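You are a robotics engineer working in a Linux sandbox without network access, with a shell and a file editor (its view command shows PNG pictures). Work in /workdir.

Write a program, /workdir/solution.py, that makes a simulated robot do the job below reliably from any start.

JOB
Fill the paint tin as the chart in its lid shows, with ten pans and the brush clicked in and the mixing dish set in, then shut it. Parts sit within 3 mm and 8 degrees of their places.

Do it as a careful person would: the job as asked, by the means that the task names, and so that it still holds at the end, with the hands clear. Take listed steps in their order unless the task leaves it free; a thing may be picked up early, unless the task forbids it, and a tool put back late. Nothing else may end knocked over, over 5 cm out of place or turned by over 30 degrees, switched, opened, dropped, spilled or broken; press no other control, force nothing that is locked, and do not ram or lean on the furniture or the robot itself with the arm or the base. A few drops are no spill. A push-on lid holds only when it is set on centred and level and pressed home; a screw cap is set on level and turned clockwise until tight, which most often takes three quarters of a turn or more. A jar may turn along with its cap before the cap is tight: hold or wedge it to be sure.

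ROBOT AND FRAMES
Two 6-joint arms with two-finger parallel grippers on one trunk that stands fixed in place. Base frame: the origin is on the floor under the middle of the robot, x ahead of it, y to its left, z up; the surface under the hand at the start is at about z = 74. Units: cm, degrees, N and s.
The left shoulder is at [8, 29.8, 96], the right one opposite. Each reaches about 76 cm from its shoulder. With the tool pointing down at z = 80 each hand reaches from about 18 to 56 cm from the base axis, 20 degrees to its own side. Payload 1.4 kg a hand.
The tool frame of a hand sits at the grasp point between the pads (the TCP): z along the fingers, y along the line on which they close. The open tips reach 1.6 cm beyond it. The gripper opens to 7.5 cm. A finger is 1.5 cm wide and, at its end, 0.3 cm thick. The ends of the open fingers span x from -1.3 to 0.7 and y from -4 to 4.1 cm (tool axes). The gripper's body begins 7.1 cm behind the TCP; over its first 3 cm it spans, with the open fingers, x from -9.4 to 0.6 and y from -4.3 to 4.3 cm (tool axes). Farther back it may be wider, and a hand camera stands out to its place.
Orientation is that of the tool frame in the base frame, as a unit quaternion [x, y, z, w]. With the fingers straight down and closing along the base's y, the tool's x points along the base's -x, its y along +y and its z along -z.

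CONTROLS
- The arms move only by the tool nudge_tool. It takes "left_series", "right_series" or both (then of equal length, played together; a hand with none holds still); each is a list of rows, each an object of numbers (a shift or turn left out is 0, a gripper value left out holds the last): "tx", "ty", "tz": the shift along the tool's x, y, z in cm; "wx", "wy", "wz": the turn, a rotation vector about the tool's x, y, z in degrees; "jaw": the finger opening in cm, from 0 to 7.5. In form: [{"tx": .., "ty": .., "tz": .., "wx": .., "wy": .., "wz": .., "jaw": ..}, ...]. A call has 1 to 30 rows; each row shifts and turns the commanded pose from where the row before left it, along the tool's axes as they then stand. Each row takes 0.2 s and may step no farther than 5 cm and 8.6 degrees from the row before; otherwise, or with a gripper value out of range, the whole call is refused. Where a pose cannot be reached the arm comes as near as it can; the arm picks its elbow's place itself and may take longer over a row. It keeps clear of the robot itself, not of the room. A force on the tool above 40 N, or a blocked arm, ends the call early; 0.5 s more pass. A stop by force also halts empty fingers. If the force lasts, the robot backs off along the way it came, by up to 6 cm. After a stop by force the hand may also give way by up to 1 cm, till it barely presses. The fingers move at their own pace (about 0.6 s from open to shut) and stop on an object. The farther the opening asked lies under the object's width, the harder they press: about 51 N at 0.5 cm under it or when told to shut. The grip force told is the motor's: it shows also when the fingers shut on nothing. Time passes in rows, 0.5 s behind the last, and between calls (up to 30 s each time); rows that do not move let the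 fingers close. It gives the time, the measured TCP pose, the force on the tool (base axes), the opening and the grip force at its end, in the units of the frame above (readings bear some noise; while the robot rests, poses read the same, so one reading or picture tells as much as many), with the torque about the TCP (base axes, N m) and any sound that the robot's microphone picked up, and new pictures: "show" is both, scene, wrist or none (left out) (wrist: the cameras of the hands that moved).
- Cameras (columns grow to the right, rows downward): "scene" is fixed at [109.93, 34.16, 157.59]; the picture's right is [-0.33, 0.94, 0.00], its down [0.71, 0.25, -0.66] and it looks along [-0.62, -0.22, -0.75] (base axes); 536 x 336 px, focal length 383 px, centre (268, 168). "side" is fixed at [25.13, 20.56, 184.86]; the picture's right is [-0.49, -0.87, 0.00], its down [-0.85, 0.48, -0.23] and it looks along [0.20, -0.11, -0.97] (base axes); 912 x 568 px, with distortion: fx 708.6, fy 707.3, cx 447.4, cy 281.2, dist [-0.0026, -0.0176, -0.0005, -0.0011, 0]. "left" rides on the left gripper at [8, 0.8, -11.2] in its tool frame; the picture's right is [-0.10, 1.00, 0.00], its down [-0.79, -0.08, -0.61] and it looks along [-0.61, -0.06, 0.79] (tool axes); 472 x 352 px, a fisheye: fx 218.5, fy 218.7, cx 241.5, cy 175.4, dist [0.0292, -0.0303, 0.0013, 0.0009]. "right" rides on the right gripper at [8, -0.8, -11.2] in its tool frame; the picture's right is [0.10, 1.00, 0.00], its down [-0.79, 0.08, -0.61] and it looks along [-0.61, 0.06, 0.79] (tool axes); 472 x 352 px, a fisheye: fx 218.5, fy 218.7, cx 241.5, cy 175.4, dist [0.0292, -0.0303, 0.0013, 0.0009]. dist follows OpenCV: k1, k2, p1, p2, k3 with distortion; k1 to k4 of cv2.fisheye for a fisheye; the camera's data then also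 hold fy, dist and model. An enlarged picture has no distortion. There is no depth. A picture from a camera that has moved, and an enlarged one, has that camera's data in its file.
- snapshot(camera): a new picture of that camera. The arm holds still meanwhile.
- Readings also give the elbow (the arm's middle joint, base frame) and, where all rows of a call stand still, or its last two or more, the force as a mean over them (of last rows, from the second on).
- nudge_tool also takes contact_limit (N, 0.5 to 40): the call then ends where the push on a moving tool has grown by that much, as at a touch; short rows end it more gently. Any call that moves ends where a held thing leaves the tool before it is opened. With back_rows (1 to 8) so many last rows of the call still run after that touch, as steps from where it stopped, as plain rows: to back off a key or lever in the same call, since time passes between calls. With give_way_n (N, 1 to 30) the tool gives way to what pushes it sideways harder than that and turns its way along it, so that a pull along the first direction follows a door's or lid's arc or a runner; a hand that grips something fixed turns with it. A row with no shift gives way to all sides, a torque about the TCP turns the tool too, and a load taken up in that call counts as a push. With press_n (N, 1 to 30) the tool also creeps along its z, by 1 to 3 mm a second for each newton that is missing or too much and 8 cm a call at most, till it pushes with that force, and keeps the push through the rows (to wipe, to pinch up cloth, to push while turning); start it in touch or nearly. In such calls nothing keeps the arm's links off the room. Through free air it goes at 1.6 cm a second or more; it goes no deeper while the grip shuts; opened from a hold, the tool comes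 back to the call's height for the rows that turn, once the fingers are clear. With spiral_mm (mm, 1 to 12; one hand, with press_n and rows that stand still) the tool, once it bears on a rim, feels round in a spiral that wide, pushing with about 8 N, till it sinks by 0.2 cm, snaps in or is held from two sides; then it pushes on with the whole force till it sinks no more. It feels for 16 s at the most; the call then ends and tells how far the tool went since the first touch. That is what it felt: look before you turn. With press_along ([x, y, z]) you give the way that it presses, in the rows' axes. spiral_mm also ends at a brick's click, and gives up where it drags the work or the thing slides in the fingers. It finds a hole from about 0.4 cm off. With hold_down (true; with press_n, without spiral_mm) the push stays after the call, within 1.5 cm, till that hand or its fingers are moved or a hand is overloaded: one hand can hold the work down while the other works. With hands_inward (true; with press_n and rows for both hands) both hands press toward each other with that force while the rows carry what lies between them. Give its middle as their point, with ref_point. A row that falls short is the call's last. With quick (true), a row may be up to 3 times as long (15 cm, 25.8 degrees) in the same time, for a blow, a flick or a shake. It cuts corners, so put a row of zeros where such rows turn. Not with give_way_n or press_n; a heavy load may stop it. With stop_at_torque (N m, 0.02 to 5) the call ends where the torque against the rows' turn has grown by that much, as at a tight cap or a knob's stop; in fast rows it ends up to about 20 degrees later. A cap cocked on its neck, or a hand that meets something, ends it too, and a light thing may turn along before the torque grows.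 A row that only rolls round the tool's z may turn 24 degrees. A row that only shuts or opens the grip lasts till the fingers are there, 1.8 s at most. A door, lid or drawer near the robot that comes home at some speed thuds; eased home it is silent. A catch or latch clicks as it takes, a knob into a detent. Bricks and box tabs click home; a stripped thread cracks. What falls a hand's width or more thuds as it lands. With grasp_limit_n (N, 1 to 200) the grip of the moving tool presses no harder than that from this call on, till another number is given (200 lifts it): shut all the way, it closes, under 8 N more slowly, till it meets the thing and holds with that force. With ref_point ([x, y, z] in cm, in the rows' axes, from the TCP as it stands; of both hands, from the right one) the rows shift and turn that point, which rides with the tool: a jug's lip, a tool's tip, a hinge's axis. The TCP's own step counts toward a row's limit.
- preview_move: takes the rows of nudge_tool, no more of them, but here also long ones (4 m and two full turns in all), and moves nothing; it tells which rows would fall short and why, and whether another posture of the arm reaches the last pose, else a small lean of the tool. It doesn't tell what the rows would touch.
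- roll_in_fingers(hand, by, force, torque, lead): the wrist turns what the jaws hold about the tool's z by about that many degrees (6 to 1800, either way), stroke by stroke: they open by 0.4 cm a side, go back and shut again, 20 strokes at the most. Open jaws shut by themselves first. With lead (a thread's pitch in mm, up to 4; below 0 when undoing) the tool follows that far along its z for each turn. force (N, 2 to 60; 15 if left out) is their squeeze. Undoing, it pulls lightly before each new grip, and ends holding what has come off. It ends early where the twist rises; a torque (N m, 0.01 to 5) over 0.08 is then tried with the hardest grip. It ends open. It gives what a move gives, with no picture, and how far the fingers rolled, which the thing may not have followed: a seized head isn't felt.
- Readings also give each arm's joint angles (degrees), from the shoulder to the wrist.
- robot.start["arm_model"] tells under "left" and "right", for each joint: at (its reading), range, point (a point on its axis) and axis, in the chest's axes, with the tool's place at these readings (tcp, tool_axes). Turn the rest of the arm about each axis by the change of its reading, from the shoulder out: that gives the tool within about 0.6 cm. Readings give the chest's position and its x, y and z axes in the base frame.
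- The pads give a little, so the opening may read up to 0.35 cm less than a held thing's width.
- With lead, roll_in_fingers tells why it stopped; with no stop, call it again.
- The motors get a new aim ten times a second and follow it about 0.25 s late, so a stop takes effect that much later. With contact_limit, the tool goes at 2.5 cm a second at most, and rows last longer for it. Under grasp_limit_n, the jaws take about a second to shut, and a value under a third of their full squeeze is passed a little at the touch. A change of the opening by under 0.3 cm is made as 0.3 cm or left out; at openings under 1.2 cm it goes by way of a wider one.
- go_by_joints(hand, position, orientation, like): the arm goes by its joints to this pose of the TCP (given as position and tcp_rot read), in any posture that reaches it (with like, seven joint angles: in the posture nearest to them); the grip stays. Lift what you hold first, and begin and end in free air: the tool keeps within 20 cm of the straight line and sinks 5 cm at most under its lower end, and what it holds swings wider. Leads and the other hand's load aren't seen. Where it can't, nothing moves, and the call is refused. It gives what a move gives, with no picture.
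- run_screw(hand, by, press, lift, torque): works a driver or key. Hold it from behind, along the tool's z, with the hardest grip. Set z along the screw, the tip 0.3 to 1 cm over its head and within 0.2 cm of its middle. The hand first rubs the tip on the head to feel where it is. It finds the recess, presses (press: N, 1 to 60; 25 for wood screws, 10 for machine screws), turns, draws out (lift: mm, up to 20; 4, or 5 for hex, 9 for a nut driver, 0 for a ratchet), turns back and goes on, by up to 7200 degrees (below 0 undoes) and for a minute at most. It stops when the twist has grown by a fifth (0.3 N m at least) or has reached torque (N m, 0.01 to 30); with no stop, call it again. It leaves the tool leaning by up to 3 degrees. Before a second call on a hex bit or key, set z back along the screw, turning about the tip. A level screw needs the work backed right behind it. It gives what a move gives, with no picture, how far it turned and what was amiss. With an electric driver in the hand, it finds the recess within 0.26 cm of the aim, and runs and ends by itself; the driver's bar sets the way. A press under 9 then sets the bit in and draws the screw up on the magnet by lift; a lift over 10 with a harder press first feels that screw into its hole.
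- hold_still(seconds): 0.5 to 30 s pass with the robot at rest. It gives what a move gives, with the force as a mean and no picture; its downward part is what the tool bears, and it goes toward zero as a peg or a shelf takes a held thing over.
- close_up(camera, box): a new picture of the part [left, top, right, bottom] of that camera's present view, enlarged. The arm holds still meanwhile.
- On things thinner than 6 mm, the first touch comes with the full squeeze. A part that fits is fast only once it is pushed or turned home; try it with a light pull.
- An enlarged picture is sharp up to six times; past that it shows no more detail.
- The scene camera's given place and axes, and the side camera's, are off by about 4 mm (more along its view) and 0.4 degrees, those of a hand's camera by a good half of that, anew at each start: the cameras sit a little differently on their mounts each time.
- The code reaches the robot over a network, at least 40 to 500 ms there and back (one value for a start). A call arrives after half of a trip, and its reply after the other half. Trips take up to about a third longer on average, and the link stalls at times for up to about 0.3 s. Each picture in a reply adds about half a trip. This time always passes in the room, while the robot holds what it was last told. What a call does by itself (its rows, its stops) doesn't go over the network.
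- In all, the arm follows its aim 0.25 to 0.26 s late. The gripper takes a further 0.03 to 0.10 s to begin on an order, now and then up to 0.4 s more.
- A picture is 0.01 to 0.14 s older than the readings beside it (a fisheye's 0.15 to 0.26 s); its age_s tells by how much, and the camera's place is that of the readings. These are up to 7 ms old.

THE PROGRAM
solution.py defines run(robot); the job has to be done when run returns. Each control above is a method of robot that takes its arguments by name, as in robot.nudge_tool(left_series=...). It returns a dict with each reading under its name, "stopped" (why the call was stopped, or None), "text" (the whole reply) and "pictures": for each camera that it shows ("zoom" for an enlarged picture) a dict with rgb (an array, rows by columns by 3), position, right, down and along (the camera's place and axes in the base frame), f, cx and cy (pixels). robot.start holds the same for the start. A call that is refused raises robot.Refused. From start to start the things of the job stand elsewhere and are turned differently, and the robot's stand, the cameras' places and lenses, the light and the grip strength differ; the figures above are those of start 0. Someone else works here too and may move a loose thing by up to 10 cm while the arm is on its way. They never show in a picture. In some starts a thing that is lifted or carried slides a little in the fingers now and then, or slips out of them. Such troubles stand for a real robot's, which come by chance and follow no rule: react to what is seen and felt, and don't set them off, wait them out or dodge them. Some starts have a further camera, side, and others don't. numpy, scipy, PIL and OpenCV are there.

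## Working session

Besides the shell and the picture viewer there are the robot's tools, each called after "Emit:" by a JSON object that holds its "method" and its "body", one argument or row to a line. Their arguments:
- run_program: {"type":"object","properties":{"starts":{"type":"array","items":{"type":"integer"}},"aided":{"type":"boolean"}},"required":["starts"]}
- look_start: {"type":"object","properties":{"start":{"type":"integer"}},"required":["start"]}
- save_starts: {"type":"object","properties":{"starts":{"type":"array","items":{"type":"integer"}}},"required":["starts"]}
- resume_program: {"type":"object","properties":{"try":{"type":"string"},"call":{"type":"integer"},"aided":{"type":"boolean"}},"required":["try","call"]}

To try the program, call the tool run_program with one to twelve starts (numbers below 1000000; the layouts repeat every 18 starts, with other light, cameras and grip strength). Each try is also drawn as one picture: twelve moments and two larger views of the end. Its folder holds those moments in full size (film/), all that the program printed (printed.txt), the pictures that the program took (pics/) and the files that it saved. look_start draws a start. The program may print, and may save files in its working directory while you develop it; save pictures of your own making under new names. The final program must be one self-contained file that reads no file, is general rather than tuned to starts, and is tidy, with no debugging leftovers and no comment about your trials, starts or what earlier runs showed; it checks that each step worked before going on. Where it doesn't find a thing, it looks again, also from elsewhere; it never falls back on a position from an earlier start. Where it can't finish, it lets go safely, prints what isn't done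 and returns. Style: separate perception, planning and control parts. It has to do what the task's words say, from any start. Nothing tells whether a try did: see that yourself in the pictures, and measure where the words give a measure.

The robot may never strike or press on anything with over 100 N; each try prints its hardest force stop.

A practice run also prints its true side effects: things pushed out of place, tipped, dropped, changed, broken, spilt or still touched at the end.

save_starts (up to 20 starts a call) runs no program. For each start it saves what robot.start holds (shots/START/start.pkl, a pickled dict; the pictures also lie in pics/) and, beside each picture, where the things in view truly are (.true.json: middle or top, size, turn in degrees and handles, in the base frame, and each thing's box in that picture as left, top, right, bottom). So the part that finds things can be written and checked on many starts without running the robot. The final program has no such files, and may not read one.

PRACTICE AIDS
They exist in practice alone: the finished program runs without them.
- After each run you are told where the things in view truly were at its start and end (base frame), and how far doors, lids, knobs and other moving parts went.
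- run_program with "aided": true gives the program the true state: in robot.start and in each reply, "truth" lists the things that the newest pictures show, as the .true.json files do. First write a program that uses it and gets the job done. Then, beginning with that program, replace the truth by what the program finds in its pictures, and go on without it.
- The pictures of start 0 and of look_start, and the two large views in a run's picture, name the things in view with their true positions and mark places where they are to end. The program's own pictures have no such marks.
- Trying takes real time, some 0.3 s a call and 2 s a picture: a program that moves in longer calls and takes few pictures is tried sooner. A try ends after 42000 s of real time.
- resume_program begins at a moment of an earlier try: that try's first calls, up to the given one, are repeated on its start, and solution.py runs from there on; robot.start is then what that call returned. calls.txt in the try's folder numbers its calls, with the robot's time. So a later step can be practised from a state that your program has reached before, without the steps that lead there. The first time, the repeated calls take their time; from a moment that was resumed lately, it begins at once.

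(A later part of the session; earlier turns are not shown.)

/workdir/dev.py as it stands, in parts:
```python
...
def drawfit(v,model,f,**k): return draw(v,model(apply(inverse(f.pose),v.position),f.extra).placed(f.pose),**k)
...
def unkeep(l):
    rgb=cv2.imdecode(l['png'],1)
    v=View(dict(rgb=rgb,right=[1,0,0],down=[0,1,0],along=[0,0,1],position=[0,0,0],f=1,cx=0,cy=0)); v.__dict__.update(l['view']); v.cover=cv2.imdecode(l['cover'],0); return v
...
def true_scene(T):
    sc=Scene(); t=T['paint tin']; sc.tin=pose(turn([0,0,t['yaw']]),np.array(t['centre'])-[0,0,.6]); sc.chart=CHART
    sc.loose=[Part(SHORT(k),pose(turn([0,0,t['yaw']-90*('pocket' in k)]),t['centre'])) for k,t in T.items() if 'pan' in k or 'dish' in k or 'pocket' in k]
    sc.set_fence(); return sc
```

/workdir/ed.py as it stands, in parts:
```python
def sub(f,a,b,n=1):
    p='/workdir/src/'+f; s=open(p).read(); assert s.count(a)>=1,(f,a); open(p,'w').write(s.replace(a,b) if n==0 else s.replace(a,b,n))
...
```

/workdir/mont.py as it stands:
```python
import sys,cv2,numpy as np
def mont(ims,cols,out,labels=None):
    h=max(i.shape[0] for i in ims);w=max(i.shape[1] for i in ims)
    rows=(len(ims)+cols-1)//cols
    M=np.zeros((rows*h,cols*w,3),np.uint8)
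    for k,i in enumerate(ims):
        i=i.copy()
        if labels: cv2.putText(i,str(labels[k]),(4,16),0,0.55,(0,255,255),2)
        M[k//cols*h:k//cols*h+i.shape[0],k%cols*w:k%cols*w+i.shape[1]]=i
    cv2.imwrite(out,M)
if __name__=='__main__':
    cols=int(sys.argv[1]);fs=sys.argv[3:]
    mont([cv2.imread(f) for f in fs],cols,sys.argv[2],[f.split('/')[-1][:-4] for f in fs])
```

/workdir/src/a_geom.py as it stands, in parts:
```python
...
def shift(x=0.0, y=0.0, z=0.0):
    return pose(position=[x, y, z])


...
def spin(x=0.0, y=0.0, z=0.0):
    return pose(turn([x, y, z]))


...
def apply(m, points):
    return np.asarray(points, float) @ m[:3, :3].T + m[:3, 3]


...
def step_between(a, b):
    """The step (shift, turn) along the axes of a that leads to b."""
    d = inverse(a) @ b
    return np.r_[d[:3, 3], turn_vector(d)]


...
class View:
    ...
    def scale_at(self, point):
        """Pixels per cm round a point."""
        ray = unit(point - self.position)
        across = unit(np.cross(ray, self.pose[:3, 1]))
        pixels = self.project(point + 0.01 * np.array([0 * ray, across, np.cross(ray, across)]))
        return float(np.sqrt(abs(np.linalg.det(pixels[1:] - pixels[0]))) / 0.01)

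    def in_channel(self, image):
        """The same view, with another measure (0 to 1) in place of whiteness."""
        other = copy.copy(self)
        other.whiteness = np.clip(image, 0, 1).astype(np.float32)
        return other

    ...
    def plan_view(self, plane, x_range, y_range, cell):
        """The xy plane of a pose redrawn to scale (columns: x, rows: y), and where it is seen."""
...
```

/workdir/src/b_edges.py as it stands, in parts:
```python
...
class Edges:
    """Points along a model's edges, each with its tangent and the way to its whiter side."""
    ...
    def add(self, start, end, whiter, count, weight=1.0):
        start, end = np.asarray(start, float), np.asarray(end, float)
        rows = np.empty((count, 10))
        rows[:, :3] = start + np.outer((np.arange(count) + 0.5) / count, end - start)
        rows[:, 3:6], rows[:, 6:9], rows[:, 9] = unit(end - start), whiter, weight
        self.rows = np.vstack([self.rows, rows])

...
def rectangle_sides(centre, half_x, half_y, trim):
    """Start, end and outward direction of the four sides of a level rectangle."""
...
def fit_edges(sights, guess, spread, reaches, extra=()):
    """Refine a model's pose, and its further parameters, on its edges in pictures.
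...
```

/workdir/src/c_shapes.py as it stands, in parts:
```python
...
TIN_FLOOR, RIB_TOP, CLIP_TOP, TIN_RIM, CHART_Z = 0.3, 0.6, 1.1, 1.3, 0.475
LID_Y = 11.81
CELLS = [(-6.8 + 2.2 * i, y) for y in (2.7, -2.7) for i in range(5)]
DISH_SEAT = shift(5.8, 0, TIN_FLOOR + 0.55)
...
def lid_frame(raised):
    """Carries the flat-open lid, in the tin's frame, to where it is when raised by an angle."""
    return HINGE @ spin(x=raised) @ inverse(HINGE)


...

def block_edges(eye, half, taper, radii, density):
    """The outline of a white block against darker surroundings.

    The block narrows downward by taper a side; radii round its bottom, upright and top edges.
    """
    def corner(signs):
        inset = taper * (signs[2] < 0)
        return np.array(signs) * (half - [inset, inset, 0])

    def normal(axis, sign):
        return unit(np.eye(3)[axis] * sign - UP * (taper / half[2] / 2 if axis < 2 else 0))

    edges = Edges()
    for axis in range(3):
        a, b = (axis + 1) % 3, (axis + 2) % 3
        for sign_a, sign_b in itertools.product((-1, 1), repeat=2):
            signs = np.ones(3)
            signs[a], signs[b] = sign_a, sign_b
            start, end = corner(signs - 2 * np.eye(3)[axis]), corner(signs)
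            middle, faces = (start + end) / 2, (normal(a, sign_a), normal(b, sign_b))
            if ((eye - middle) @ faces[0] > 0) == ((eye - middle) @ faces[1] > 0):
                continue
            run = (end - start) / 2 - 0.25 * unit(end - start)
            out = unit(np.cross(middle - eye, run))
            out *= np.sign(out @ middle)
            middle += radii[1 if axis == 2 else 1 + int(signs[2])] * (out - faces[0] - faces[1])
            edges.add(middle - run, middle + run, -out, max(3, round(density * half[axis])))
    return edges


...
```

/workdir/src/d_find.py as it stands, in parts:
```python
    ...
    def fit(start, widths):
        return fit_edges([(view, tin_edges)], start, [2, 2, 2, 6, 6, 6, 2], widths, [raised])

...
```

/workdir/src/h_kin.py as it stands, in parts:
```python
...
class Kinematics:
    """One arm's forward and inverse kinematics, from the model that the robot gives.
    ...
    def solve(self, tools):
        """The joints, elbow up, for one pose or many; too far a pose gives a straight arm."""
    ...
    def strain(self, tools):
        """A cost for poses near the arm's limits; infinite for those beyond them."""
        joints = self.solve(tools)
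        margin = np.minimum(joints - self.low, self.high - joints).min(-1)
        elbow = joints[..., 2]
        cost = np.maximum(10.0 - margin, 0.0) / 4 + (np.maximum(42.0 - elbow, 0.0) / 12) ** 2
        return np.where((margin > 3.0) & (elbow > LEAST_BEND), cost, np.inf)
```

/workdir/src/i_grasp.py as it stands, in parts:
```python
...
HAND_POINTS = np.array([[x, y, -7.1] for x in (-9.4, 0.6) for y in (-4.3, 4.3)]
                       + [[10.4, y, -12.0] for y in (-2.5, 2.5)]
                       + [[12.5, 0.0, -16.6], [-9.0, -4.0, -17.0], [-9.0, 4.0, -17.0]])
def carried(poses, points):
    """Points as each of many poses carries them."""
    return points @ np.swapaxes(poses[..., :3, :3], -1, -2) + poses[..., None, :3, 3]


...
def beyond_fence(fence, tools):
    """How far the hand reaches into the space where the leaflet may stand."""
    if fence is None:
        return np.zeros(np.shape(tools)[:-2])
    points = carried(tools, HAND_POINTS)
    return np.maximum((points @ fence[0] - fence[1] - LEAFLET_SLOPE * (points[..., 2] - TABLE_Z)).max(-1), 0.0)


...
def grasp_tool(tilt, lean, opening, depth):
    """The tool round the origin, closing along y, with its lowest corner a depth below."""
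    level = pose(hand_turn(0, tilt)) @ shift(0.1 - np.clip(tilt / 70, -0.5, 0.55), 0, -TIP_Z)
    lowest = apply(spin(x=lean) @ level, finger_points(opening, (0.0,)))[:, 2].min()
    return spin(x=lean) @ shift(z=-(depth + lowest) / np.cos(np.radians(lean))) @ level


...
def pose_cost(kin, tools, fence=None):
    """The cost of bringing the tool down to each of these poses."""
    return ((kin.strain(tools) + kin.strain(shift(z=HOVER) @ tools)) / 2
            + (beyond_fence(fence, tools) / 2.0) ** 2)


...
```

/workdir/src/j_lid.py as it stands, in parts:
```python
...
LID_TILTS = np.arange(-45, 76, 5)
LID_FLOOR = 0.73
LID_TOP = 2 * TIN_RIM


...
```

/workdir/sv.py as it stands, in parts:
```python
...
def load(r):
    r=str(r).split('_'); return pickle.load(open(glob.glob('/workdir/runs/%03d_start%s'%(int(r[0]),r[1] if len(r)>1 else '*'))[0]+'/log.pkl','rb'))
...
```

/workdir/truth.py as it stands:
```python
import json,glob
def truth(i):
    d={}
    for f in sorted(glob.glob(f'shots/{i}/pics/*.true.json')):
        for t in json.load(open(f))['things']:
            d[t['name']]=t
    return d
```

```bash
cd /workdir; cat src/h_kin.py src/i_grasp.py; cat dev.py ed.py lg.py sv.py
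```

```text
# =============================================================================
# Planning: the arm's kinematics
# =============================================================================

MOVING_JOINTS = [0, 1, 3, 4, 5, 6]
SQUARE_POSTURE = np.array([0.0, 0.0, 90.0, 90.0, 90.0, 0.0])
DOWN = np.diag([-1.0, 1.0, -1.0])
LEAST_BEND = 19.0


def hand_turn(yaw, tilt=0.0):
    """The tool pointing down, turned about the vertical, its tips swung away from its camera."""
    return turn([0, 0, yaw]) @ turn([0, -tilt, 0]) @ DOWN


class Kinematics:
    """One arm's forward and inverse kinematics, from the model that the robot gives.

    The joints are: swivel, shoulder, elbow, wrist pitch, wrist yaw and roll.
    """

    def __init__(self, start, hand):
        model = start["arm_model"][hand]
        chest = pose(np.array(start["chest axes"]).T, start["chest position"])
        self.home = np.array(model["at"])[MOVING_JOINTS]
        self.low, self.high = np.array(model["range"])[MOVING_JOINTS].T
        self.points = apply(chest, np.array(model["point"])[MOVING_JOINTS])
        self.axes = unit(np.array(model["axis"])[MOVING_JOINTS] @ chest[:3, :3].T)
        u, _, vt = np.linalg.svd(np.array(model["tool_axes"]).T)
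        self.tool = chest @ pose(u @ vt, model["tcp"])

        tool, points, axes = self.chain(SQUARE_POSTURE)
        self.shoulder = np.r_[points[0, :2], points[1, 2]]
        self.facing = heading(points[3] - points[0])
        ahead = turn([0, 0, self.facing])[:, 0]
        wrist = np.r_[points[5, :2], points[4, 2]]
        self.wrist = apply(inverse(tool), wrist)
        self.offset = (points[1] - points[0]) @ ahead
        self.links = [length(b - a) for a, b in zip(points[1:4], [*points[2:4], wrist])]
        self.straight = 90.0 - angle_between(points[3] - points[2], UP)
        self.signs = np.sign([axes[0, 2], axes[4] @ ahead, axes[5] @ tool[:3, 2]])

    def chain(self, joints):
        """The tool's pose, and a point on and the direction of each joint's axis."""
        rotation, offset = np.eye(3), np.zeros(3)
        points, axes = np.empty((6, 3)), np.empty((6, 3))
        for i in range(6):
            points[i], axes[i] = rotation @ self.points[i] + offset, rotation @ self.axes[i]
            rotation = rotation @ turn(self.axes[i] * (joints[i] - self.home[i]))
            offset = points[i] - rotation @ self.points[i]
        return pose(rotation, offset) @ self.tool, points, axes

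    def forward(self, joints):
        return self.chain(joints)[0]

    def jacobian(self, joints, point=None):
        """The shift of the TCP, or of a given point, per degree of each joint."""
        tool, points, axes = self.chain(joints)
        return np.radians(np.cross(axes, (tool[:3, 3] if point is None else point) - points)).T

    def solve(self, tools):
        """The joints, elbow up, for one pose or many; too far a pose gives a straight arm."""
        tools = np.asarray(tools)
        wrist = tools[..., :3, :3] @ self.wrist + tools[..., :3, 3] - self.shoulder
        swivel = np.arctan2(wrist[..., 1], wrist[..., 0])

        def in_plane(v):
            c, s = np.cos(swivel), np.sin(swivel)
            return v[..., 0] * c + v[..., 1] * s, v[..., 1] * c - v[..., 0] * s, v[..., 2]

        out, side, up = in_plane(tools[..., :3, 2])
        pitch, yaw = np.arctan2(out, up) % (2 * np.pi), np.arcsin(np.clip(side, -1, 1))
        out, side, up = in_plane(tools[..., :3, 1])
        roll = np.arctan2(up * np.sin(pitch) - out * np.cos(pitch),
                          side * np.cos(yaw) - (out * np.sin(pitch) + up * np.cos(pitch)) * np.sin(yaw))
        upper, fore, hand = self.links
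        out = np.hypot(wrist[..., 0], wrist[..., 1]) - self.offset - hand * np.sin(pitch)
        up = wrist[..., 2] - hand * np.cos(pitch)
        bend = np.arccos(np.clip((out ** 2 + up ** 2 - upper ** 2 - fore ** 2) / (2 * upper * fore), -1, 1))
        lift = np.arctan2(out, up) - np.arctan2(fore * np.sin(bend), upper + fore * np.cos(bend))
        swivel, lift, bend, pitch, yaw, roll = np.degrees([swivel, lift, bend, pitch, yaw, roll])
        elbow = bend + self.straight
        return np.stack([self.signs[0] * (swivel - self.facing), lift, elbow, pitch - lift - elbow,
                         90.0 + self.signs[1] * yaw, self.signs[2] * roll], -1)

    def reaches(self, tool):
        joints = self.solve(tool)
        return bool(np.all(joints > self.low + 1.0) and np.all(joints < self.high - 1.0) and joints[2] > LEAST_BEND - 3.0)

    def strain(self, tools):
        """A cost for poses near the arm's limits; infinite for those beyond them."""
        joints = self.solve(tools)
        margin = np.minimum(joints - self.low, self.high - joints).min(-1)
        elbow = joints[..., 2]
        cost = np.maximum(10.0 - margin, 0.0) / 4 + (np.maximum(42.0 - elbow, 0.0) / 12) ** 2
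        return np.where((margin > 3.0) & (elbow > LEAST_BEND), cost, np.inf)
# =============================================================================
# Planning: how to take a part, and where to put it down on the way
# =============================================================================

HOVER = 5.0
TILTS = (-26, -18, -10, -3, 4, 11, 18, 25, 32, 38)
FAR_TILTS = (43, 48, 52)
DETOUR_COST = 7.0
LEAFLET_SLOPE = 0.27

# Outer points of the gripper's body, its camera and the wrist, in the tool's frame.
HAND_POINTS = np.array([[x, y, -7.1] for x in (-9.4, 0.6) for y in (-4.3, 4.3)]
                       + [[10.4, y, -12.0] for y in (-2.5, 2.5)]
                       + [[12.5, 0.0, -16.6], [-9.0, -4.0, -17.0], [-9.0, 4.0, -17.0]])


def carried(poses, points):
    """Points as each of many poses carries them."""
    return points @ np.swapaxes(poses[..., :3, :3], -1, -2) + poses[..., None, :3, 3]


def unlikeness(tool, tools):
    """About the angle, in radians, by which each of many poses is turned from a given one."""
    return np.sqrt(np.maximum(3.0 - np.sum(tool[:3, :3] * tools[..., :3, :3], axis=(-1, -2)), 0.0))


def beyond_fence(fence, tools):
    """How far the hand reaches into the space where the leaflet may stand."""
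    if fence is None:
        return np.zeros(np.shape(tools)[:-2])
    points = carried(tools, HAND_POINTS)
    return np.maximum((points @ fence[0] - fence[1] - LEAFLET_SLOPE * (points[..., 2] - TABLE_Z)).max(-1), 0.0)


def finger_points(opening, ups=(0.0, 0.5, 1.0, 1.6)):
    return np.array([[x, side * (opening / 2 + y), TIP_Z - up] for up in ups for side in (-1, 1)
                     for x in (-0.6 - 0.75 * up, 0.6) for y in (0.0, 0.28 + 0.18 * up)])


def grasp_tool(tilt, lean, opening, depth):
    """The tool round the origin, closing along y, with its lowest corner a depth below."""
    level = pose(hand_turn(0, tilt)) @ shift(0.1 - np.clip(tilt / 70, -0.5, 0.55), 0, -TIP_Z)
    lowest = apply(spin(x=lean) @ level, finger_points(opening, (0.0,)))[:, 2].min()
    return spin(x=lean) @ shift(z=-(depth + lowest) / np.cos(np.radians(lean))) @ level


class Grasp:
    """A way to take a part. tool is in the part's frame; lying has z up and y across the fingers."""

    def __init__(self, lying, width, depth, tilt, lean=0.0, twist=0.0, fits_seat=False):
        self.lying, self.width, self.tilt, self.lean, self.fits_seat = lying, width, tilt, lean, fits_seat
        twisted = np.radians(abs(twist))
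        self.opening = width / np.cos(twisted) + 1.3 * np.tan(twisted) + (1.7 if width > 1.5 else 0.9)
        self.tool = lying @ spin(z=twist) @ grasp_tool(tilt, lean, self.opening, depth)
        self.cost = ((tilt - 6) / 24) ** 2 + (lean / 9) ** 2 + (twist / 20) ** 2

    def miss(self, part, tool):
        """How far a tool is from this grasp, as a share of what may be allowed."""
        error = (tool[:3, 3] - (part.pose @ self.tool)[:3, 3]) @ (part.pose @ self.lying)[:3, :3]
        return float(np.max(np.abs(error) / [0.25, 0.45 if self.width > 1.5 else 0.2, 0.12]))


def grasps_of(part):
    """All the ways to take a part as it lies."""
    if part.name == "brush":
        return [Grasp(shift(y=-0.9) @ spin(z=yaw), 0.9, 0.36, tilt, lean, fits_seat=True)
                for yaw in (-90, 90) for tilt in TILTS[1:-2] for lean in range(-32, 33, 4)]
    axis = int(np.argmax(np.abs(part.pose[2, :3])))
    up = np.eye(3)[axis] * np.sign(part.pose[2, axis])
    grasps = []
    for across, sign in itertools.product({0, 1, 2} - {axis}, (-1, 1)):
        closing, width = np.eye(3)[across] * sign, 2 * part.half[across]
        if width > 6.0:
            continue
        lying = pose(np.column_stack([np.cross(closing, up), closing, up]))
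        if up[2] > 0 and across == (part.name != "dish"):
            grasps += [Grasp(lying, width, part.half[2] - 0.46, tilt, fits_seat=True) for tilt in TILTS]
        grasps += [Grasp(lying, width, 0.25 if axis == 2 else 0.0, tilt, lean, twist) for tilt in TILTS + FAR_TILTS
                   for lean in (-8, 0, 8) for twist in ((-40, -20, 0, 20, 40) if tilt > 35 else (0,))]
    return grasps


def pose_cost(kin, tools, fence=None):
    """The cost of bringing the tool down to each of these poses."""
    return ((kin.strain(tools) + kin.strain(shift(z=HOVER) @ tools)) / 2
            + (beyond_fence(fence, tools) / 2.0) ** 2)


def take_costs(kin, scene, part, grasps):
    tools = part.pose @ np.array([grasp.tool for grasp in grasps])
    fingers = carried(tools, np.array([finger_points(grasp.opening) for grasp in grasps]))
    ground = part.corners[:, 2].min()
    costs = pose_cost(kin, tools, scene.fence) + [grasp.cost for grasp in grasps]
    costs += (np.maximum(ground + 0.05 - fingers[..., 2].min(-1), 0.0) / 0.07) ** 2
    costs += (np.maximum(ground + 2.5 - carried(tools, HAND_POINTS)[..., 2].min(-1), 0.0) / 0.5) ** 2
    for box in scene.obstacles(part):
        costs += (np.maximum(0.5 - box.distance(fingers).min(-1), 0.0) / 0.13) ** 2
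    for failed in scene.failures:
        if part.apart(failed[:3, 3]) < 3.5:
            costs += np.maximum(2.5 - 4.0 * unlikeness(failed, tools), 0.0)
    return costs


def seat_choices(name, seat, tool):
    """The poses in the tin that count as seated for a part held by this tool (in its frame)."""
    if name == "brush":
        roll = np.degrees(np.arctan2(-tool[0, 2], -tool[2, 2]))
        return [(seat @ spin(y=lean - roll), (lean / 7) ** 2) for lean in (0, -7, 7, -14, 14)]
    return [(seat, 0.0), (seat @ spin(z=180), 0.0)]


def plan_seat(kin, scene, name, tool):
    """The cost and the pose in the tin of the best way to seat a part held by this tool."""
    seats, costs = zip(*seat_choices(name, scene.seats[name], tool))
    costs = pose_cost(kin, scene.tin @ np.array(seats) @ tool) + costs
    return costs.min(), seats[int(costs.argmin())]


def seat_costs(kin, scene, name, grasps):
    return np.array([plan_seat(kin, scene, name, grasp.tool)[0] + ((grasp.tilt - 5) / 24) ** 2
                     if grasp.fits_seat and name in scene.seats else np.inf for grasp in grasps])


def seating_grasps(name):
    return [grasp for grasp in grasps_of(Part(name, shift())) if grasp.fits_seat and not grasp.lean]


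def seating_cost(kins, scene, name):
    """How hard a part's seat is to reach for the arm that reaches it best."""
    return min(seat_costs(kin, scene, name, seating_grasps(name)).min() for kin in kins)


def righting_tilts(grasp):
    """The tilts at which a toppled pan, taken by this grasp, falls toward upright when set down."""
    paint = grasp.lying[2, :3]
    if paint[2] < -0.5:
        return [tilt for tilt in TILTS + FAR_TILTS[:2] if abs(tilt - grasp.tilt) >= 70]
    return [tilt for tilt in TILTS if (tilt - grasp.tilt) * paint[0] >= 44]


def plan_grasp(kin, scene, part, direct=True, near=None):
    """The cost of the best grasp of a part, the grasp, and whether it leads straight to the seat.

    Of grasps that are about as good, one turned like the tool pose near is chosen.
    """
    grasps = grasps_of(part)
    if not part.upright:
        grasps = [grasp for grasp in grasps if righting_tilts(grasp)] or grasps
    onward = seat_costs(kin, scene, part.name, grasps) if direct else np.full(len(grasps), np.inf)
    costs = take_costs(kin, scene, part, grasps) + np.minimum(onward, DETOUR_COST)
    if near is not None:
        costs += unlikeness(near, part.pose @ np.array([grasp.tool for grasp in grasps]))
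    best = int(np.argmin(costs))
    return costs[best], grasps[best], bool(onward[best] < DETOUR_COST)


def set_down_holds(part, grasp):
    """The tool's possible poses, in the frame of the part lying flat, when it puts the part down."""
    if part.upright or not righting_tilts(grasp):
        return [grasp.tool if part.upright else inverse(grasp.lying) @ grasp.tool]
    across = spin(z=90 * (grasp.width < 2.5))
    return [across @ grasp_tool(tilt, 0, grasp.width, -0.3) for tilt in righting_tilts(grasp)]


def free_places(scene):
    """Places among the parts that nothing known is near."""
    normal, far = scene.fence
    along = np.cross(UP, normal)
    middle = scene.tin[:3, 3] @ along
    places = np.array([normal * (far - back) + along * (middle + side) + LYING_Z * UP
                       for back in np.arange(6.0, 36.0, 2.5) for side in np.arange(-30.0, 30.1, 2.5)])
    clear = np.array([not scene.on_tin(place, 5.5) for place in places])
    for part in scene.loose:
        clear &= part.distance(places) > (4.0 if part.name == "blank" else 5.0)
    return places[clear]


def plan_set_downs(kin, kins, scene, name, holds):
    """Tool poses, best first, that put a part down where one of the arms can take it to its seat.

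    holds lists the tool's possible poses in the frame of the part lying upright.
    """
    places = free_places(scene)
    lies = np.array([pose(turn([0, 0, yaw]), place) for place in places for yaw in range(0, 360, 15)])
    grasps = seating_grasps(name)
    onward = np.full(len(lies), 30.0)
    for other in kins:
        for grasp, cost in zip(grasps, seat_costs(other, scene, name, grasps)):
            if cost < DETOUR_COST:
                onward = np.minimum(onward, cost + grasp.cost + pose_cost(other, lies @ grasp.tool, scene.fence))
    back = scene.fence[1] - lies[:, :3, 3] @ scene.fence[0]
    onward += ((back - 16.0) / 10.0) ** 2 + np.linalg.norm((lies - scene.tin)[:, :2, 3], axis=1) / 40.0
    costs = np.array([onward + pose_cost(kin, lies @ hold, scene.fence) for hold in holds])
    plans = []
    while len(plans) < 8 and np.isfinite(costs).any():
        hold, lie = np.unravel_index(np.argmin(costs), costs.shape)
        plans.append((lies[lie], holds[hold]))
        costs[:, np.linalg.norm((lies - lies[lie])[:, :2, 3], axis=1) < 3.0] = np.inf
    return plans


def within_reach(kin, scene, part):
    """The part; or, if it seems to lie just beyond reach, the part drawn a little nearer."""
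    if part.apart(kin.shoulder) < 60.0 or np.isfinite(plan_grasp(kin, scene, part, False)[0]):
        return part
    return part.at(pose(position=3.0 * unit((kin.shoulder - part.position) * [1, 1, 0])) @ part.pose)
import sys,pickle,json,glob
for f in sorted(glob.glob('/workdir/src/[a-w]_*.py')): exec(compile(open(f).read(),f,'exec'))
from mont import mont
from truth import truth
np.set_printoptions(precision=3,suppress=True,linewidth=200)
def loadpic(f):
    d=json.load(open(f[:-4]+'.json')); d['rgb']=cv2.imread(f)[:,:,::-1].copy(); return d
def save(name,rgb): cv2.imwrite('/workdir/v/'+name+'.png',np.ascontiguousarray(rgb[:,:,::-1]))
def meas(r,h): return pose(Rotation.from_quat(r[h+'_tcp_rot']).as_matrix(),r[h+'_position'])
def draw(v,edges,S=2,im=None,col=(255,0,0),rad=16):
    if im is None: im=cv2.resize(v.rgb,None,fx=S,fy=S,interpolation=cv2.INTER_CUBIC)
    px=v.project(edges.points); ok=v.shows(px)&~v.covered(px)&(edges.rows[:,9]>0)
    for p in (px[ok]+.5)*S-.5: cv2.circle(im,tuple((p*16).astype(int)),rad,col,-1,cv2.LINE_AA,4)
    return im
def drawfit(v,model,f,**k): return draw(v,model(apply(inverse(f.pose),v.position),f.extra).placed(f.pose),**k)
def plot(series,w=500,h=300,title=''):
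    im=np.full((h,w,3),255,np.uint8)
    X=np.concatenate([s[0] for s in series]);Y=np.concatenate([s[1] for s in series])
    x0,x1,y0,y1=X.min(),X.max()+1e-9,Y.min(),Y.max()+1e-9
    f=lambda x,y:np.column_stack([50+(np.asarray(x)-x0)/(x1-x0)*(w-60),h-25-(np.asarray(y)-y0)/(y1-y0)*(h-45)]).astype(int)
    for t in np.linspace(0,1,5):
        p=f([x0+t*(x1-x0)],[y0+t*(y1-y0)])[0]
        cv2.line(im,(p[0],20),(p[0],h-25),(220,220,220));cv2.line(im,(50,p[1]),(w-10,p[1]),(220,220,220))
        cv2.putText(im,f'{x0+t*(x1-x0):.2f}',(p[0]-20,h-8),0,.4,(0,0,0));cv2.putText(im,f'{y0+t*(y1-y0):.2f}',(2,p[1]+4),0,.4,(0,0,0))
    for s,c in zip(series,[(200,0,0),(0,0,200),(0,150,0),(0,150,200),(150,0,150),(100,100,0)]*3):
        P=f(s[0],s[1]); cv2.polylines(im,[P],False,c,1,cv2.LINE_AA)
        for p in P: cv2.circle(im,tuple(p),2,c,-1)
    cv2.putText(im,title,(55,14),0,.5,(0,0,0))
    return im
MOUNT=np.array([[-0.097, -0.7872, -0.609, 7.9408], [0.9953, -0.0768, -0.0592, 0.7652], [-0.0002, -0.6118, 0.791, -11.153], [0.0, 0.0, 0.0, 1.0]])
_u,_,_vt=np.linalg.svd(MOUNT[:3,:3]);MOUNT[:3,:3]=_u@_vt
def tint(v,im):
    m=cv2.resize(v.cover,im.shape[1::-1],interpolation=cv2.INTER_NEAREST)>0
    im=im.copy(); im[m]=(im[m]*.6+np.array([0,100,0])).astype(np.uint8); return im
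def unkeep(l):
    rgb=cv2.imdecode(l['png'],1)
    v=View(dict(rgb=rgb,right=[1,0,0],down=[0,1,0],along=[0,0,1],position=[0,0,0],f=1,cx=0,cy=0)); v.__dict__.update(l['view']); v.cover=cv2.imdecode(l['cover'],0); return v
def runlog(n): return pickle.load(open(glob.glob(f'/workdir/runs/{n:03d}_*')[0]+'/log.pkl','rb'))
def survey_logs():
    for d in sorted(glob.glob('/workdir/runs/01[12]_*')):
        L=pickle.load(open(d+'/log.pkl','rb')); yield int(d.split('start')[1]),L[:-1],L[-1]['truth']
def dbg(*a): pass
SHORT=lambda n:{'mixing':'dish','pocket':'brush'}.get(n.split()[0],n.split()[0])
CHART='yellow orange red pink purple blue teal green brown black'.split()
def true_scene(T):
    sc=Scene(); t=T['paint tin']; sc.tin=pose(turn([0,0,t['yaw']]),np.array(t['centre'])-[0,0,.6]); sc.chart=CHART
    sc.loose=[Part(SHORT(k),pose(turn([0,0,t['yaw']-90*('pocket' in k)]),t['centre'])) for k,t in T.items() if 'pan' in k or 'dish' in k or 'pocket' in k]
    sc.set_fence(); return sc
def sub(f,a,b,n=1):
    p='/workdir/src/'+f; s=open(p).read(); assert s.count(a)>=1,(f,a); open(p,'w').write(s.replace(a,b) if n==0 else s.replace(a,b,n))
def cut(f,a,b,new):
    p='/workdir/src/'+f; s=open(p).read(); i=s.index(a); j=s.index(b,i) if b else len(s); open(p,'w').write(s[:i]+new+s[j:])
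import sys,re,glob
# usage: lg.py RUN[_startS] [t0 t1] [-x pattern to drop] [-g pattern to keep]
a=sys.argv[1:]; drop=keep=None
if '-x' in a: i=a.index('-x'); drop=a[i+1]; del a[i:i+2]
if '-g' in a: i=a.index('-g'); keep=a[i+1]; del a[i:i+2]
r=a[0].split('_'); t0,t1=(int(a[1]),int(a[2])) if len(a)>2 else (0,1e9)
for d in sorted(glob.glob('/workdir/runs/%03d_start%s'%(int(r[0]),r[1] if len(r)>1 else '*'))):
    print('==',d[14:]); last=None
    for l in open(d+'/printed.txt'):
        l=re.sub(r'\[ ','[',re.sub(r' +',' ',l.rstrip())); m=re.match(r'(\d+)\|\d+\|-?\d+ (\S+ ?\S*)',l)
        if m and not t0<=int(m[1])<=t1: continue
        if drop and re.search(drop,l) or keep and m and not re.search(keep,l): continue
        if m and m[2]==last and 'STOP' in l: continue
        last=m and m[2]; print(l[:170])
from dev import *
import sys
def load(r):
    r=str(r).split('_'); return pickle.load(open(glob.glob('/workdir/runs/%03d_start%s'%(int(r[0]),r[1] if len(r)>1 else '*'))[0]+'/log.pkl','rb'))
if __name__=='__main__':
    L=load(sys.argv[1]); ids=[int(i) for i in sys.argv[2:]]
    ims=[]
    for i in ids:
        im=unkeep(L[i]).rgb[:,:,::-1]; S=330 if len(ids)>4 else 472
        o=np.zeros((S,S,3),np.uint8); k=S/max(im.shape[:2]); im=cv2.resize(im,None,fx=k,fy=k,interpolation=cv2.INTER_AREA); o[:im.shape[0],:im.shape[1]]=im[:S,:S]; ims.append(o)
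    mont(ims,4 if len(ids)>4 else len(ids),'v/m.png',[str(i) for i in ids])
```

```bash
cd /workdir
python3 lg.py 28_0 | tail -22; python3 lg.py 28_9 | tail -16; python3 sv.py 28_0 17 18 19 20 21 22 23
```

```text
79|49|13 see tin (1.00 281 [0.04 -0.01 0.04 -0.23 -0.07 -0.01] [0.74])
79|49|13 pinch [-0.01 -0.09 0.05]
80|50|13 pinched 0.27
90|57|14 see tin (1.00 353 [0.04 -0.08 -0.14 -0.51 0.69 -0.25] [0.71])
90|57|14 moved (0.00 ((43.30 9.40 75.40) 58.00 0))
90|57|14 swings ((11 24 1) (17 23 1) (39 22 1) (69 21 1) (108 20 1))
90|57|14 plan 1 24 [-8.75 11.37 2.44]
102|62|15 see tin (1.00 344 [-0.63 -0.24 -0.27 1.59 -0.34 2.47] [0.32])
105|64|16 see tin (1.00 293 [0.18 -0. -0.07 0.04 -0.1 0.09] [0.46])
105|64|16 pinch [-0.16 0.04 1.38]
108|66|17 see tin (0.99 283 [0.05 0.03 0.01 -0.01 -0.09 -0.04] [0.46])
108|66|17 pinch [-0.11 -0.02 0.02]
110|67|17 pinched 0.21
118|69|17 swung [-0.67 -0.16 -0.27 0.08 -1.43 -0.27] 0.24 [-8.6 -6.1 2.8] (121.40 ((43.30 9.20 75.60) 60.00 4))
121|70|17 STOP nudge_tool stopped in row 2 (right hand): the held thing left the tool; the commanded pose is now the measured one ()
127|74|17 left lid (139.70 ((43.30 9.20 75.40) 59.00 0))
147|80|17 pushed [-4.8 3.6 1.1] (177.40 ((43.30 9.20 75.40) 59.00 0))
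155|88|21 poke 0.37
161|91|21 press 6 [-0.8 0. 6.2] ()
162|92|21 heard: click
162|92|21 press 11 [-5.1 2.5 10.1] (heard: click)
165|94|21 END True (180.00 ((43.30 9.20 75.40) 59.00 0)) [43.32 8.99 74.75]
61|41|13 swings ((8 24 1) (9 24 1) (9 24 1) (32 22 1) (34 22 1))
61|41|13 plan 1 24 [-8.75 11.37 2.44]
74|46|14 see tin (1.00 320 [0.84 2.27 0.84 1.6 1. 1.25] [0.38])
78|48|15 see tin (1.00 294 [-0.04 0.1 -0.1 0.2 -0. 0.2 ] [0.36])
78|48|15 pinch [-0.11 -0.27 1.02]
81|50|16 see tin (0.99 285 [-0.05 -0.02 0.03 -0.16 -0.02 -0.04] [0.5])
81|50|16 pinch [-0.05 0.03 -0.05]
84|51|16 pinched 0.20
93|53|16 swung [-0.2 0.69 -0.07 -0.99 -1.44 -2.92] 0.27 [-2.8 1.1 0.7] (109.40 ((52.00 5.40 75.40) 33.00 0))
100|57|16 STOP nudge_tool None (right hand out of reach, approached as far as the arm can: row 4 (row 4: joint 4 at its end (1 is at the shoulder); short by 0.9 cm and 1.
102|58|16 left lid (109.00 ((52.30 5.60 75.40) 33.00 0))
124|64|16 pushed [-8. 5.7 -0.6] (177.50 ((52.30 5.60 75.40) 33.00 0))
134|72|20 poke 0.34
142|76|20 heard: click
142|76|20 press 6 [-3.3 1.2 6.5] (heard: click)
146|78|20 END True (180.00 ((52.30 5.60 75.40) 33.00 0)) [51.01 6.62 75.63]
```

View /workdir/v/m.png

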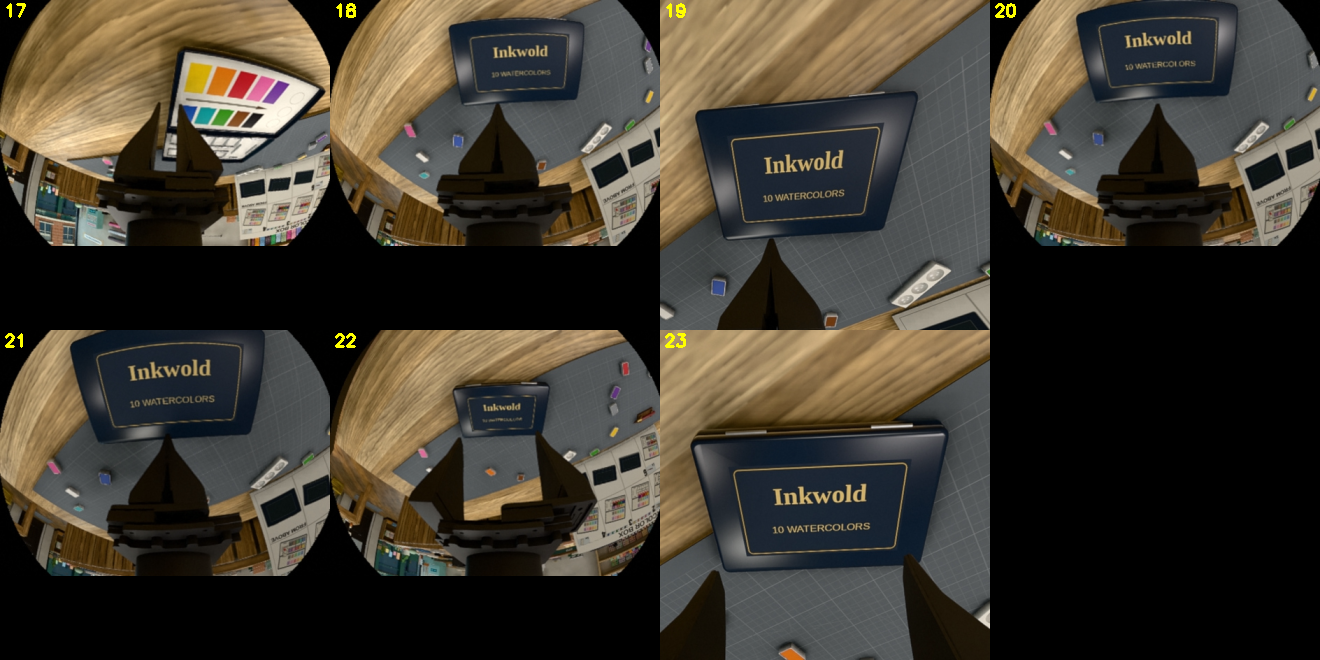

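```bash
cd /workdir; cat > t32.py <<'E'
from dev import *
from sv import load
ims=[]
for r,ids in (('28_0',(19,21,23)),('28_9',(18,20,22))):
    L=load(r); tin=[l['tin'] for l in L if 'tin' in l][-1]
    print(len(L),[i for i,l in enumerate(L) if 'tin' in l])
    for i in ids:
        v=unkeep(L[i]); im,seen=v.plan_view(tin@shift(z=2.6),(-11,11),(-9,9),0.05)
        im=im[::-1].copy()
        cv2.rectangle(im,(int((11-8.9)*20),int((9-5.9)*20)),(int((11+8.9)*20),int((9+5.9)*20)),(255,0,0),1)
        ims.append(im[:,:,::-1])
mont(ims,3,'v/m.png',['']*6)
E
python3 t32.py
```

```text
24 [20, 21, 22]
23 [19, 20, 21]
```

View /workdir/v/m.png

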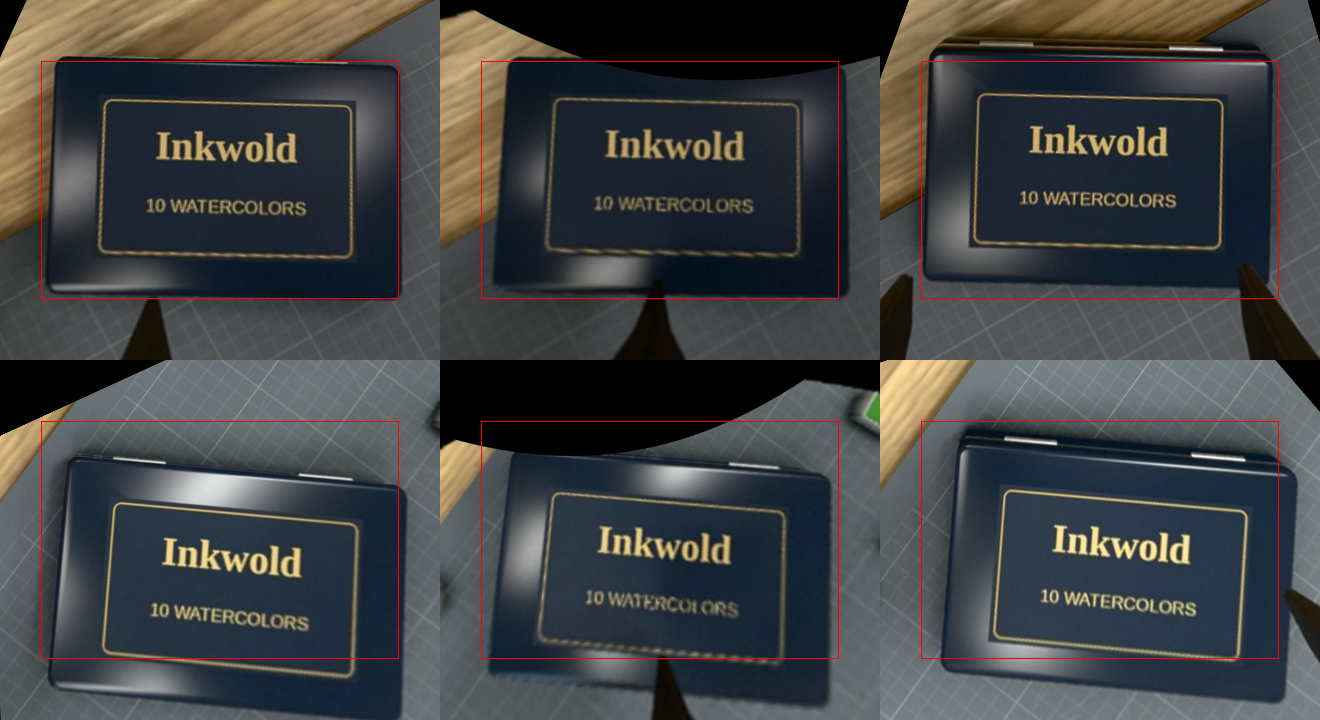

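```bash
cd /workdir; cat t27.py; cat > t33.py <<'E'
from dev import *
import time
def holds():
    for x,y in itertools.product((-8.75,8.75),(9.5,12,15)):
        for t in range(-10,56,5): yield 'S-',x,y,t,shift(x,y,LID_FLOOR)@spin(z=-90)@grasp_tool(t,0,.3,0)
        for t in range(-45,10,5): yield 'S+',x,y,t,shift(x,y,LID_FLOOR)@spin(z=90)@grasp_tool(t,0,.3,0)
    for x,yaw in itertools.product((-5,0,5),(0,180)):
        for t in range(-45,56,10): yield 'F%d'%yaw,x,17.55,t,shift(x,17.55,LID_FLOOR)@spin(z=yaw)@grasp_tool(t,0,.3,0)
H=list(holds()); P=np.array([h[4] for h in H]); A=np.arange(0,121,5)
poses=np.array([lid_frame(a) for a in A])[None]@P[:,None]
low=carried(poses,HAND_POINTS)[...,2].min(-1)
def reach(kins,sc):
    out=[]
    for k,kin in enumerate(kins):
        tools=sc.tin@poses
        c=kin.strain(tools)+(beyond_fence(sc.fence,tools)/2)**2
        c[:,0]+=pose_cost(kin,tools[:,0])
        j=kin.solve(tools); leap=np.abs(np.diff(j,axis=1)).max(-1); c[:,1:][leap>20]=np.inf
        c[low<2.0]=np.inf
        n=(np.maximum.accumulate(c,1)<3).sum(1)
        for i in range(len(H)): out.append((5*n[i]-5,k,H[i][:4]))
    return out
if __name__=='__main__':
  for s in range(18):
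    st=pickle.load(open(f'shots/{s}/start.pkl','rb')); T=truth(s); sc=true_scene(T); kins=[Kinematics(st,h) for h in('left','right')]
    o=reach(kins,sc)
    print(s,T['paint tin']['centre'][:2],T['paint tin']['yaw'],[max((x for x in o if x[2][0][:2]==k or x[2][0][0]==k),key=lambda x:(x[0],-abs(x[2][3]))) for k in('S-','S+','F')])
E
python3 t33.py | sed 's/np.int64//g'
```

```text
from dev import *
import time
st=pickle.load(open('shots/3/start.pkl','rb'))
K=[Kinematics(st,h) for h in('left','right')]
print(K[0].low,K[0].high)
for s in range(18):
    sc=true_scene(truth(s)); t0=time.time()
    plans=sorted([(*plan_swing(k,sc,*h),i,h[0][:2,3],round(heading(h[0][:3,0]))) for i,k in enumerate(K) for h in lid_holds()],key=lambda p:p[0])
    def tl(p,j): 
        m=inverse(lid_frame(LID_ANGLES[j]))@p[1][j]; return round(np.degrees(np.arctan2(m[2,0]*-1,-m[2,2])))
    i,P=plan_poke(K,sc,[push_path(x) for x in (0,-3,3)])
    print(s,' | '.join(f'{p[0]:.0f} a{LID_ANGLES[len(p[1])-1]} h{p[2]} {p[3]} {p[4]} t{tl(p,0)}>{tl(p,len(p[1])-1)}' for p in plans[:2]),'push',i,K[i].strain(sc.tin@P).max().round(1),round(angle_between(P[0,:3,2],-UP)),beyond_fence(sc.fence,sc.tin@P).max().round(1),'%.1fs'%(time.time()-t0))
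0 [43.9, 14.4] 58.0 [((80), 1, ('S-', -8.75, 9.5, 45)), ((80), 1, ('S+', -8.75, 9.5, -35)), ((100), 1, ('F0', 0, 17.55, 45))]
1 [31.2, 26.7] 45.0 [((95), 0, ('S-', 8.75, 9.5, 45)), ((50), 0, ('S+', 8.75, 15, -30)), ((65), 0, ('F0', 5, 17.55, 25))]
2 [44.2, 6.5] 2.0 [((85), 0, ('S-', -8.75, 9.5, 45)), ((55), 0, ('S+', 8.75, 12, -30)), ((80), 0, ('F0', 5, 17.55, 45))]
3 [41.1, 19.2] -133.0 [((50), 1, ('S-', 8.75, 9.5, 25)), ((70), 0, ('S+', 8.75, 12, -5)), ((100), 1, ('F180', 0, 17.55, 45))]
4 [51.7, 12.9] -170.0 [((45), 1, ('S-', 8.75, 12, 45)), ((60), 0, ('S+', 8.75, 12, 5)), ((90), 0, ('F180', -5, 17.55, 45))]
5 [39.6, 10.4] -171.0 [((65), 1, ('S-', 8.75, 9.5, 45)), ((80), 0, ('S+', 8.75, 15, -5)), ((85), 0, ('F180', 0, 17.55, 15))]
6 [41.7, 12.4] 14.0 [((90), 0, ('S-', -8.75, 9.5, 45)), ((55), 0, ('S+', 8.75, 15, -35)), ((75), 0, ('F0', 5, 17.55, 45))]
7 [44.6, 6.8] 87.0 [((70), 0, ('S-', 8.75, 9.5, 45)), ((35), 1, ('S+', 8.75, 15, -30)), ((60), 1, ('F0', -5, 17.55, 45))]
8 [47.2, 9.3] 94.0 [((70), 0, ('S-', 8.75, 9.5, 45)), ((15), 1, ('S+', 8.75, 15, -35)), ((55), 0, ('F180', -5, 17.55, 45))]
9 [52.9, 8.9] 91.0 [((60), 0, ('S-', 8.75, 9.5, 45)), ((-5), 0, ('S+', -8.75, 9.5, 0)), ((45), 0, ('F180', -5, 17.55, 45))]
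10 [43.0, 14.1] 91.0 [((75), 0, ('S-', 8.75, 9.5, 45)), ((20), 1, ('S+', -8.75, 15, -35)), ((60), 1, ('F0', -5, 17.55, 45))]
11 [39.3, -6.7] -5.0 [((70), 0, ('S-', -8.75, 9.5, 45)), ((75), 1, ('S+', -8.75, 15, 0)), ((85), 1, ('F0', -5, 17.55, 5))]
12 [44.2, 9.9] 94.0 [((75), 0, ('S-', 8.75, 9.5, 45)), ((25), 1, ('S+', 8.75, 15, -30)), ((55), 0, ('F180', -5, 17.55, 45))]
13 [47.7, 9.2] 93.0 [((65), 0, ('S-', 8.75, 9.5, 40)), ((15), 1, ('S+', 8.75, 15, -30)), ((50), 0, ('F180', -5, 17.55, 45))]
14 [50.7, 9.1] 112.0 [((70), 0, ('S-', 8.75, 9.5, 45)), ((45), 0, ('S+', -8.75, 15, -35)), ((70), 0, ('F180', -5, 17.55, 45))]
15 [48.5, 7.0] -90.0 [((-5), 0, ('S-', -8.75, 9.5, 0)), ((-5), 0, ('S+', -8.75, 9.5, 0)), ((-5), 0, ('F0', -5, 17.55, -5))]
16 [48.5, 2.0] -90.0 [((-5), 0, ('S-', -8.75, 9.5, 0)), ((-5), 0, ('S+', -8.75, 9.5, 0)), ((-5), 0, ('F0', -5, 17.55, -5))]
17 [48.5, 12.0] -90.0 [((-5), 0, ('S-', -8.75, 9.5, 0)), ((-5), 0, ('S+', -8.75, 9.5, 0)), ((-5), 0, ('F0', -5, 17.55, -5))]
```

```bash
cd /workdir; cat > /tmp/p.py <<'E'
from ed import *
sub('c_shapes.py','LID_Y = 11.81\n','LID_Y, LID_FLOOR, LID_TOP = 11.81, 0.73, 2.6\nLABEL_HALF = np.array([6.25, 3.75])\n')
sub('j_lid.py','LID_FLOOR = 0.73\nLID_TOP = 2 * TIN_RIM\n','')
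sub('c_shapes.py','def block_edges(','''def label_edges(eye, extra=()):
    """Both borders of the gold line round the label on the shut lid."""
    edges = Edges()
    for side in (-1, 1):
        for a, b, out in rectangle_sides([0, 0, LID_TOP], *(LABEL_HALF + 0.08 * side), 0.6):
            edges.add(a, b, -side * out, 12 if out[0] else 20)
    return edges


def block_edges(''')
open('/workdir/src/d_find.py','a').write('''

def find_shut_tin(view, guess):
    """The fit of the shut tin, by the gold line on its lid, near the guess; or None."""
    cell, span = 0.2, 12.0
    scale = view.scale_at(apply(guess, [0, 0, LID_TOP]))
    red, _, blue = np.moveaxis(view.rgb.astype(np.float32), 2, 0)
    size = int(0.45 * scale) | 1
    thin = cv2.morphologyEx((red - blue) / (red + blue + 60), cv2.MORPH_TOPHAT, np.ones((size, size)))
    lines = copy.copy(view)
    lines.rgb = cv2.GaussianBlur(np.clip(thin, 0.1, 0.35) - 0.1, (0, 0), 0.15 * scale)
    x, y = np.meshgrid(*(np.arange(-half - 1.4, half + 1.41, cell) for half in LABEL_HALF))
    beyond = np.maximum(np.abs(x) - LABEL_HALF[0], np.abs(y) - LABEL_HALF[1])
    template = (np.exp(-(beyond / 0.35) ** 2) - 0.4 * np.exp(-(beyond / 0.9) ** 2)).astype(np.float32)
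    found = []
    for height, angle in itertools.product((0.0, -1.3, 1.3), range(-40, 41, 4)):
        tin = guess @ shift(z=height) @ spin(z=angle)
        ranges = [(-half - 1.4 - span, half + 1.41 + span) for half in LABEL_HALF]
        image, seen = lines.plan_view(tin @ shift(z=LID_TOP), *ranges, cell)
        _, score, _, spot = cv2.minMaxLoc(cv2.matchTemplate(image * seen, template, cv2.TM_CCORR))
        found.append((score, tin @ shift(*(np.array(spot) * cell - span))))
    sights = [(view.in_channel(thin / 0.5), label_edges)]
    fits = [fit_edges(sights, tin, [2, 2, 2, 6, 6, 6], (0.6, 0.45, 0.3, 0.2, 0.15, 0.12))
            for _, tin in sorted(found, key=lambda pair: -pair[0])[:3]]
    return max((fit for fit in fits if fit.share > 0.75 and fit.count > 75), key=lambda fit: fit.count, default=None)
''')
E
python3 /tmp/p.py; cat > t32.py <<'E'
from dev import *
from sv import load
import time
ims=[]
for r,ids in (('28_0',range(12,24)),('28_9',range(13,23))):
    L=load(r); tin=[l['tin'] for l in L if 'tin' in l][-1]
    for i in ids:
        v=unkeep(L[i]); t0=time.time()
        out=[]
        for g in (shift(),shift(6,-7,.7)@spin(z=20)):
            f=find_shut_tin(v,tin@g); out.append(f and (round(f.share,2),f.count,step_between(tin,f.pose).round(2)))
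        print(r,i,*out,'%.1fs'%(time.time()-t0))
E
python3 t32.py | sed 's/np.float64//g;s/array//g'
```

```text
28_0 12 None None 0.8s
28_0 13 None None 0.7s
28_0 14 None None 0.7s
28_0 15 None None 0.7s
28_0 16 None None 0.7s
28_0 17 None None 0.7s
28_0 18 None None 0.7s
28_0 19 None None 0.5s
28_0 20 None None 0.7s
28_0 21 None ((0.84), 108, ([ 0.71,  0.03, -0.12, -2.29,  0.77, -1.27])) 0.6s
28_0 22 None None 0.7s
28_0 23 None None 0.5s
28_9 13 None None 0.7s
28_9 14 None None 0.7s
28_9 15 None None 0.6s
28_9 16 None None 0.6s
28_9 17 None ((0.91), 116, ([ 0.55, -2.57, -0.14, -1.79,  0.89, -5.25])) 0.8s
28_9 18 None None 0.5s
28_9 19 None None 0.8s
28_9 20 None None 0.6s
28_9 21 None None 0.7s
28_9 22 None None 0.5s
```

```bash
cd /workdir; cat > t34.py <<'E'
from dev import *
from sv import load
ims=[]
for r,ids in (('28_0',(19,20)),('28_9',(18,21))):
    L=load(r); tin=[l['tin'] for l in L if 'tin' in l][-1]
    for i in ids:
        view=unkeep(L[i]); scale = view.scale_at(apply(tin, [0, 0, LID_TOP]))
        red, _, blue = np.moveaxis(view.rgb.astype(np.float32), 2, 0)
        size = int(0.45 * scale) | 1
        thin = cv2.morphologyEx((red - blue) / (red + blue + 60), cv2.MORPH_TOPHAT, np.ones((size, size)))
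        f=fit_edges([(view.in_channel(thin / 0.5), label_edges)], tin@shift(0.5,-2*(r=='28_9')), [2, 2, 2, 6, 6, 6], (1,.8,0.6, 0.45, 0.3, 0.2, 0.15, 0.12))
        print(scale,f.share,f.count,step_between(tin,f.pose))
        im=np.repeat(np.clip(thin*400,0,255).astype(np.uint8)[...,None],3,2)
        im=drawfit(view,label_edges,f,S=1,im=im.copy()); o=np.zeros((472,472,3),np.uint8); o[:im.shape[0]]=im[:,:,::-1]; ims.append(o)
mont(ims,2,'v/m.png',['']*4)
E
python3 t34.py
```

```text
15.763395771134958 0.5703125 73 [ 0.215  0.054  0.165 -0.993  3.545 -1.831]
13.076370655914356 0.5859375 75 [ 0.482 -0.045  0.125 -3.673  0.437 -1.543]
16.857759060652626 0.5703125 73 [ 0.529 -2.489 -0.016 -0.929  1.403 -5.245]
7.805133068311906 0.5703125 73 [ 1.036 -2.016 -0.179 -1.945  0.453 -5.085]
```

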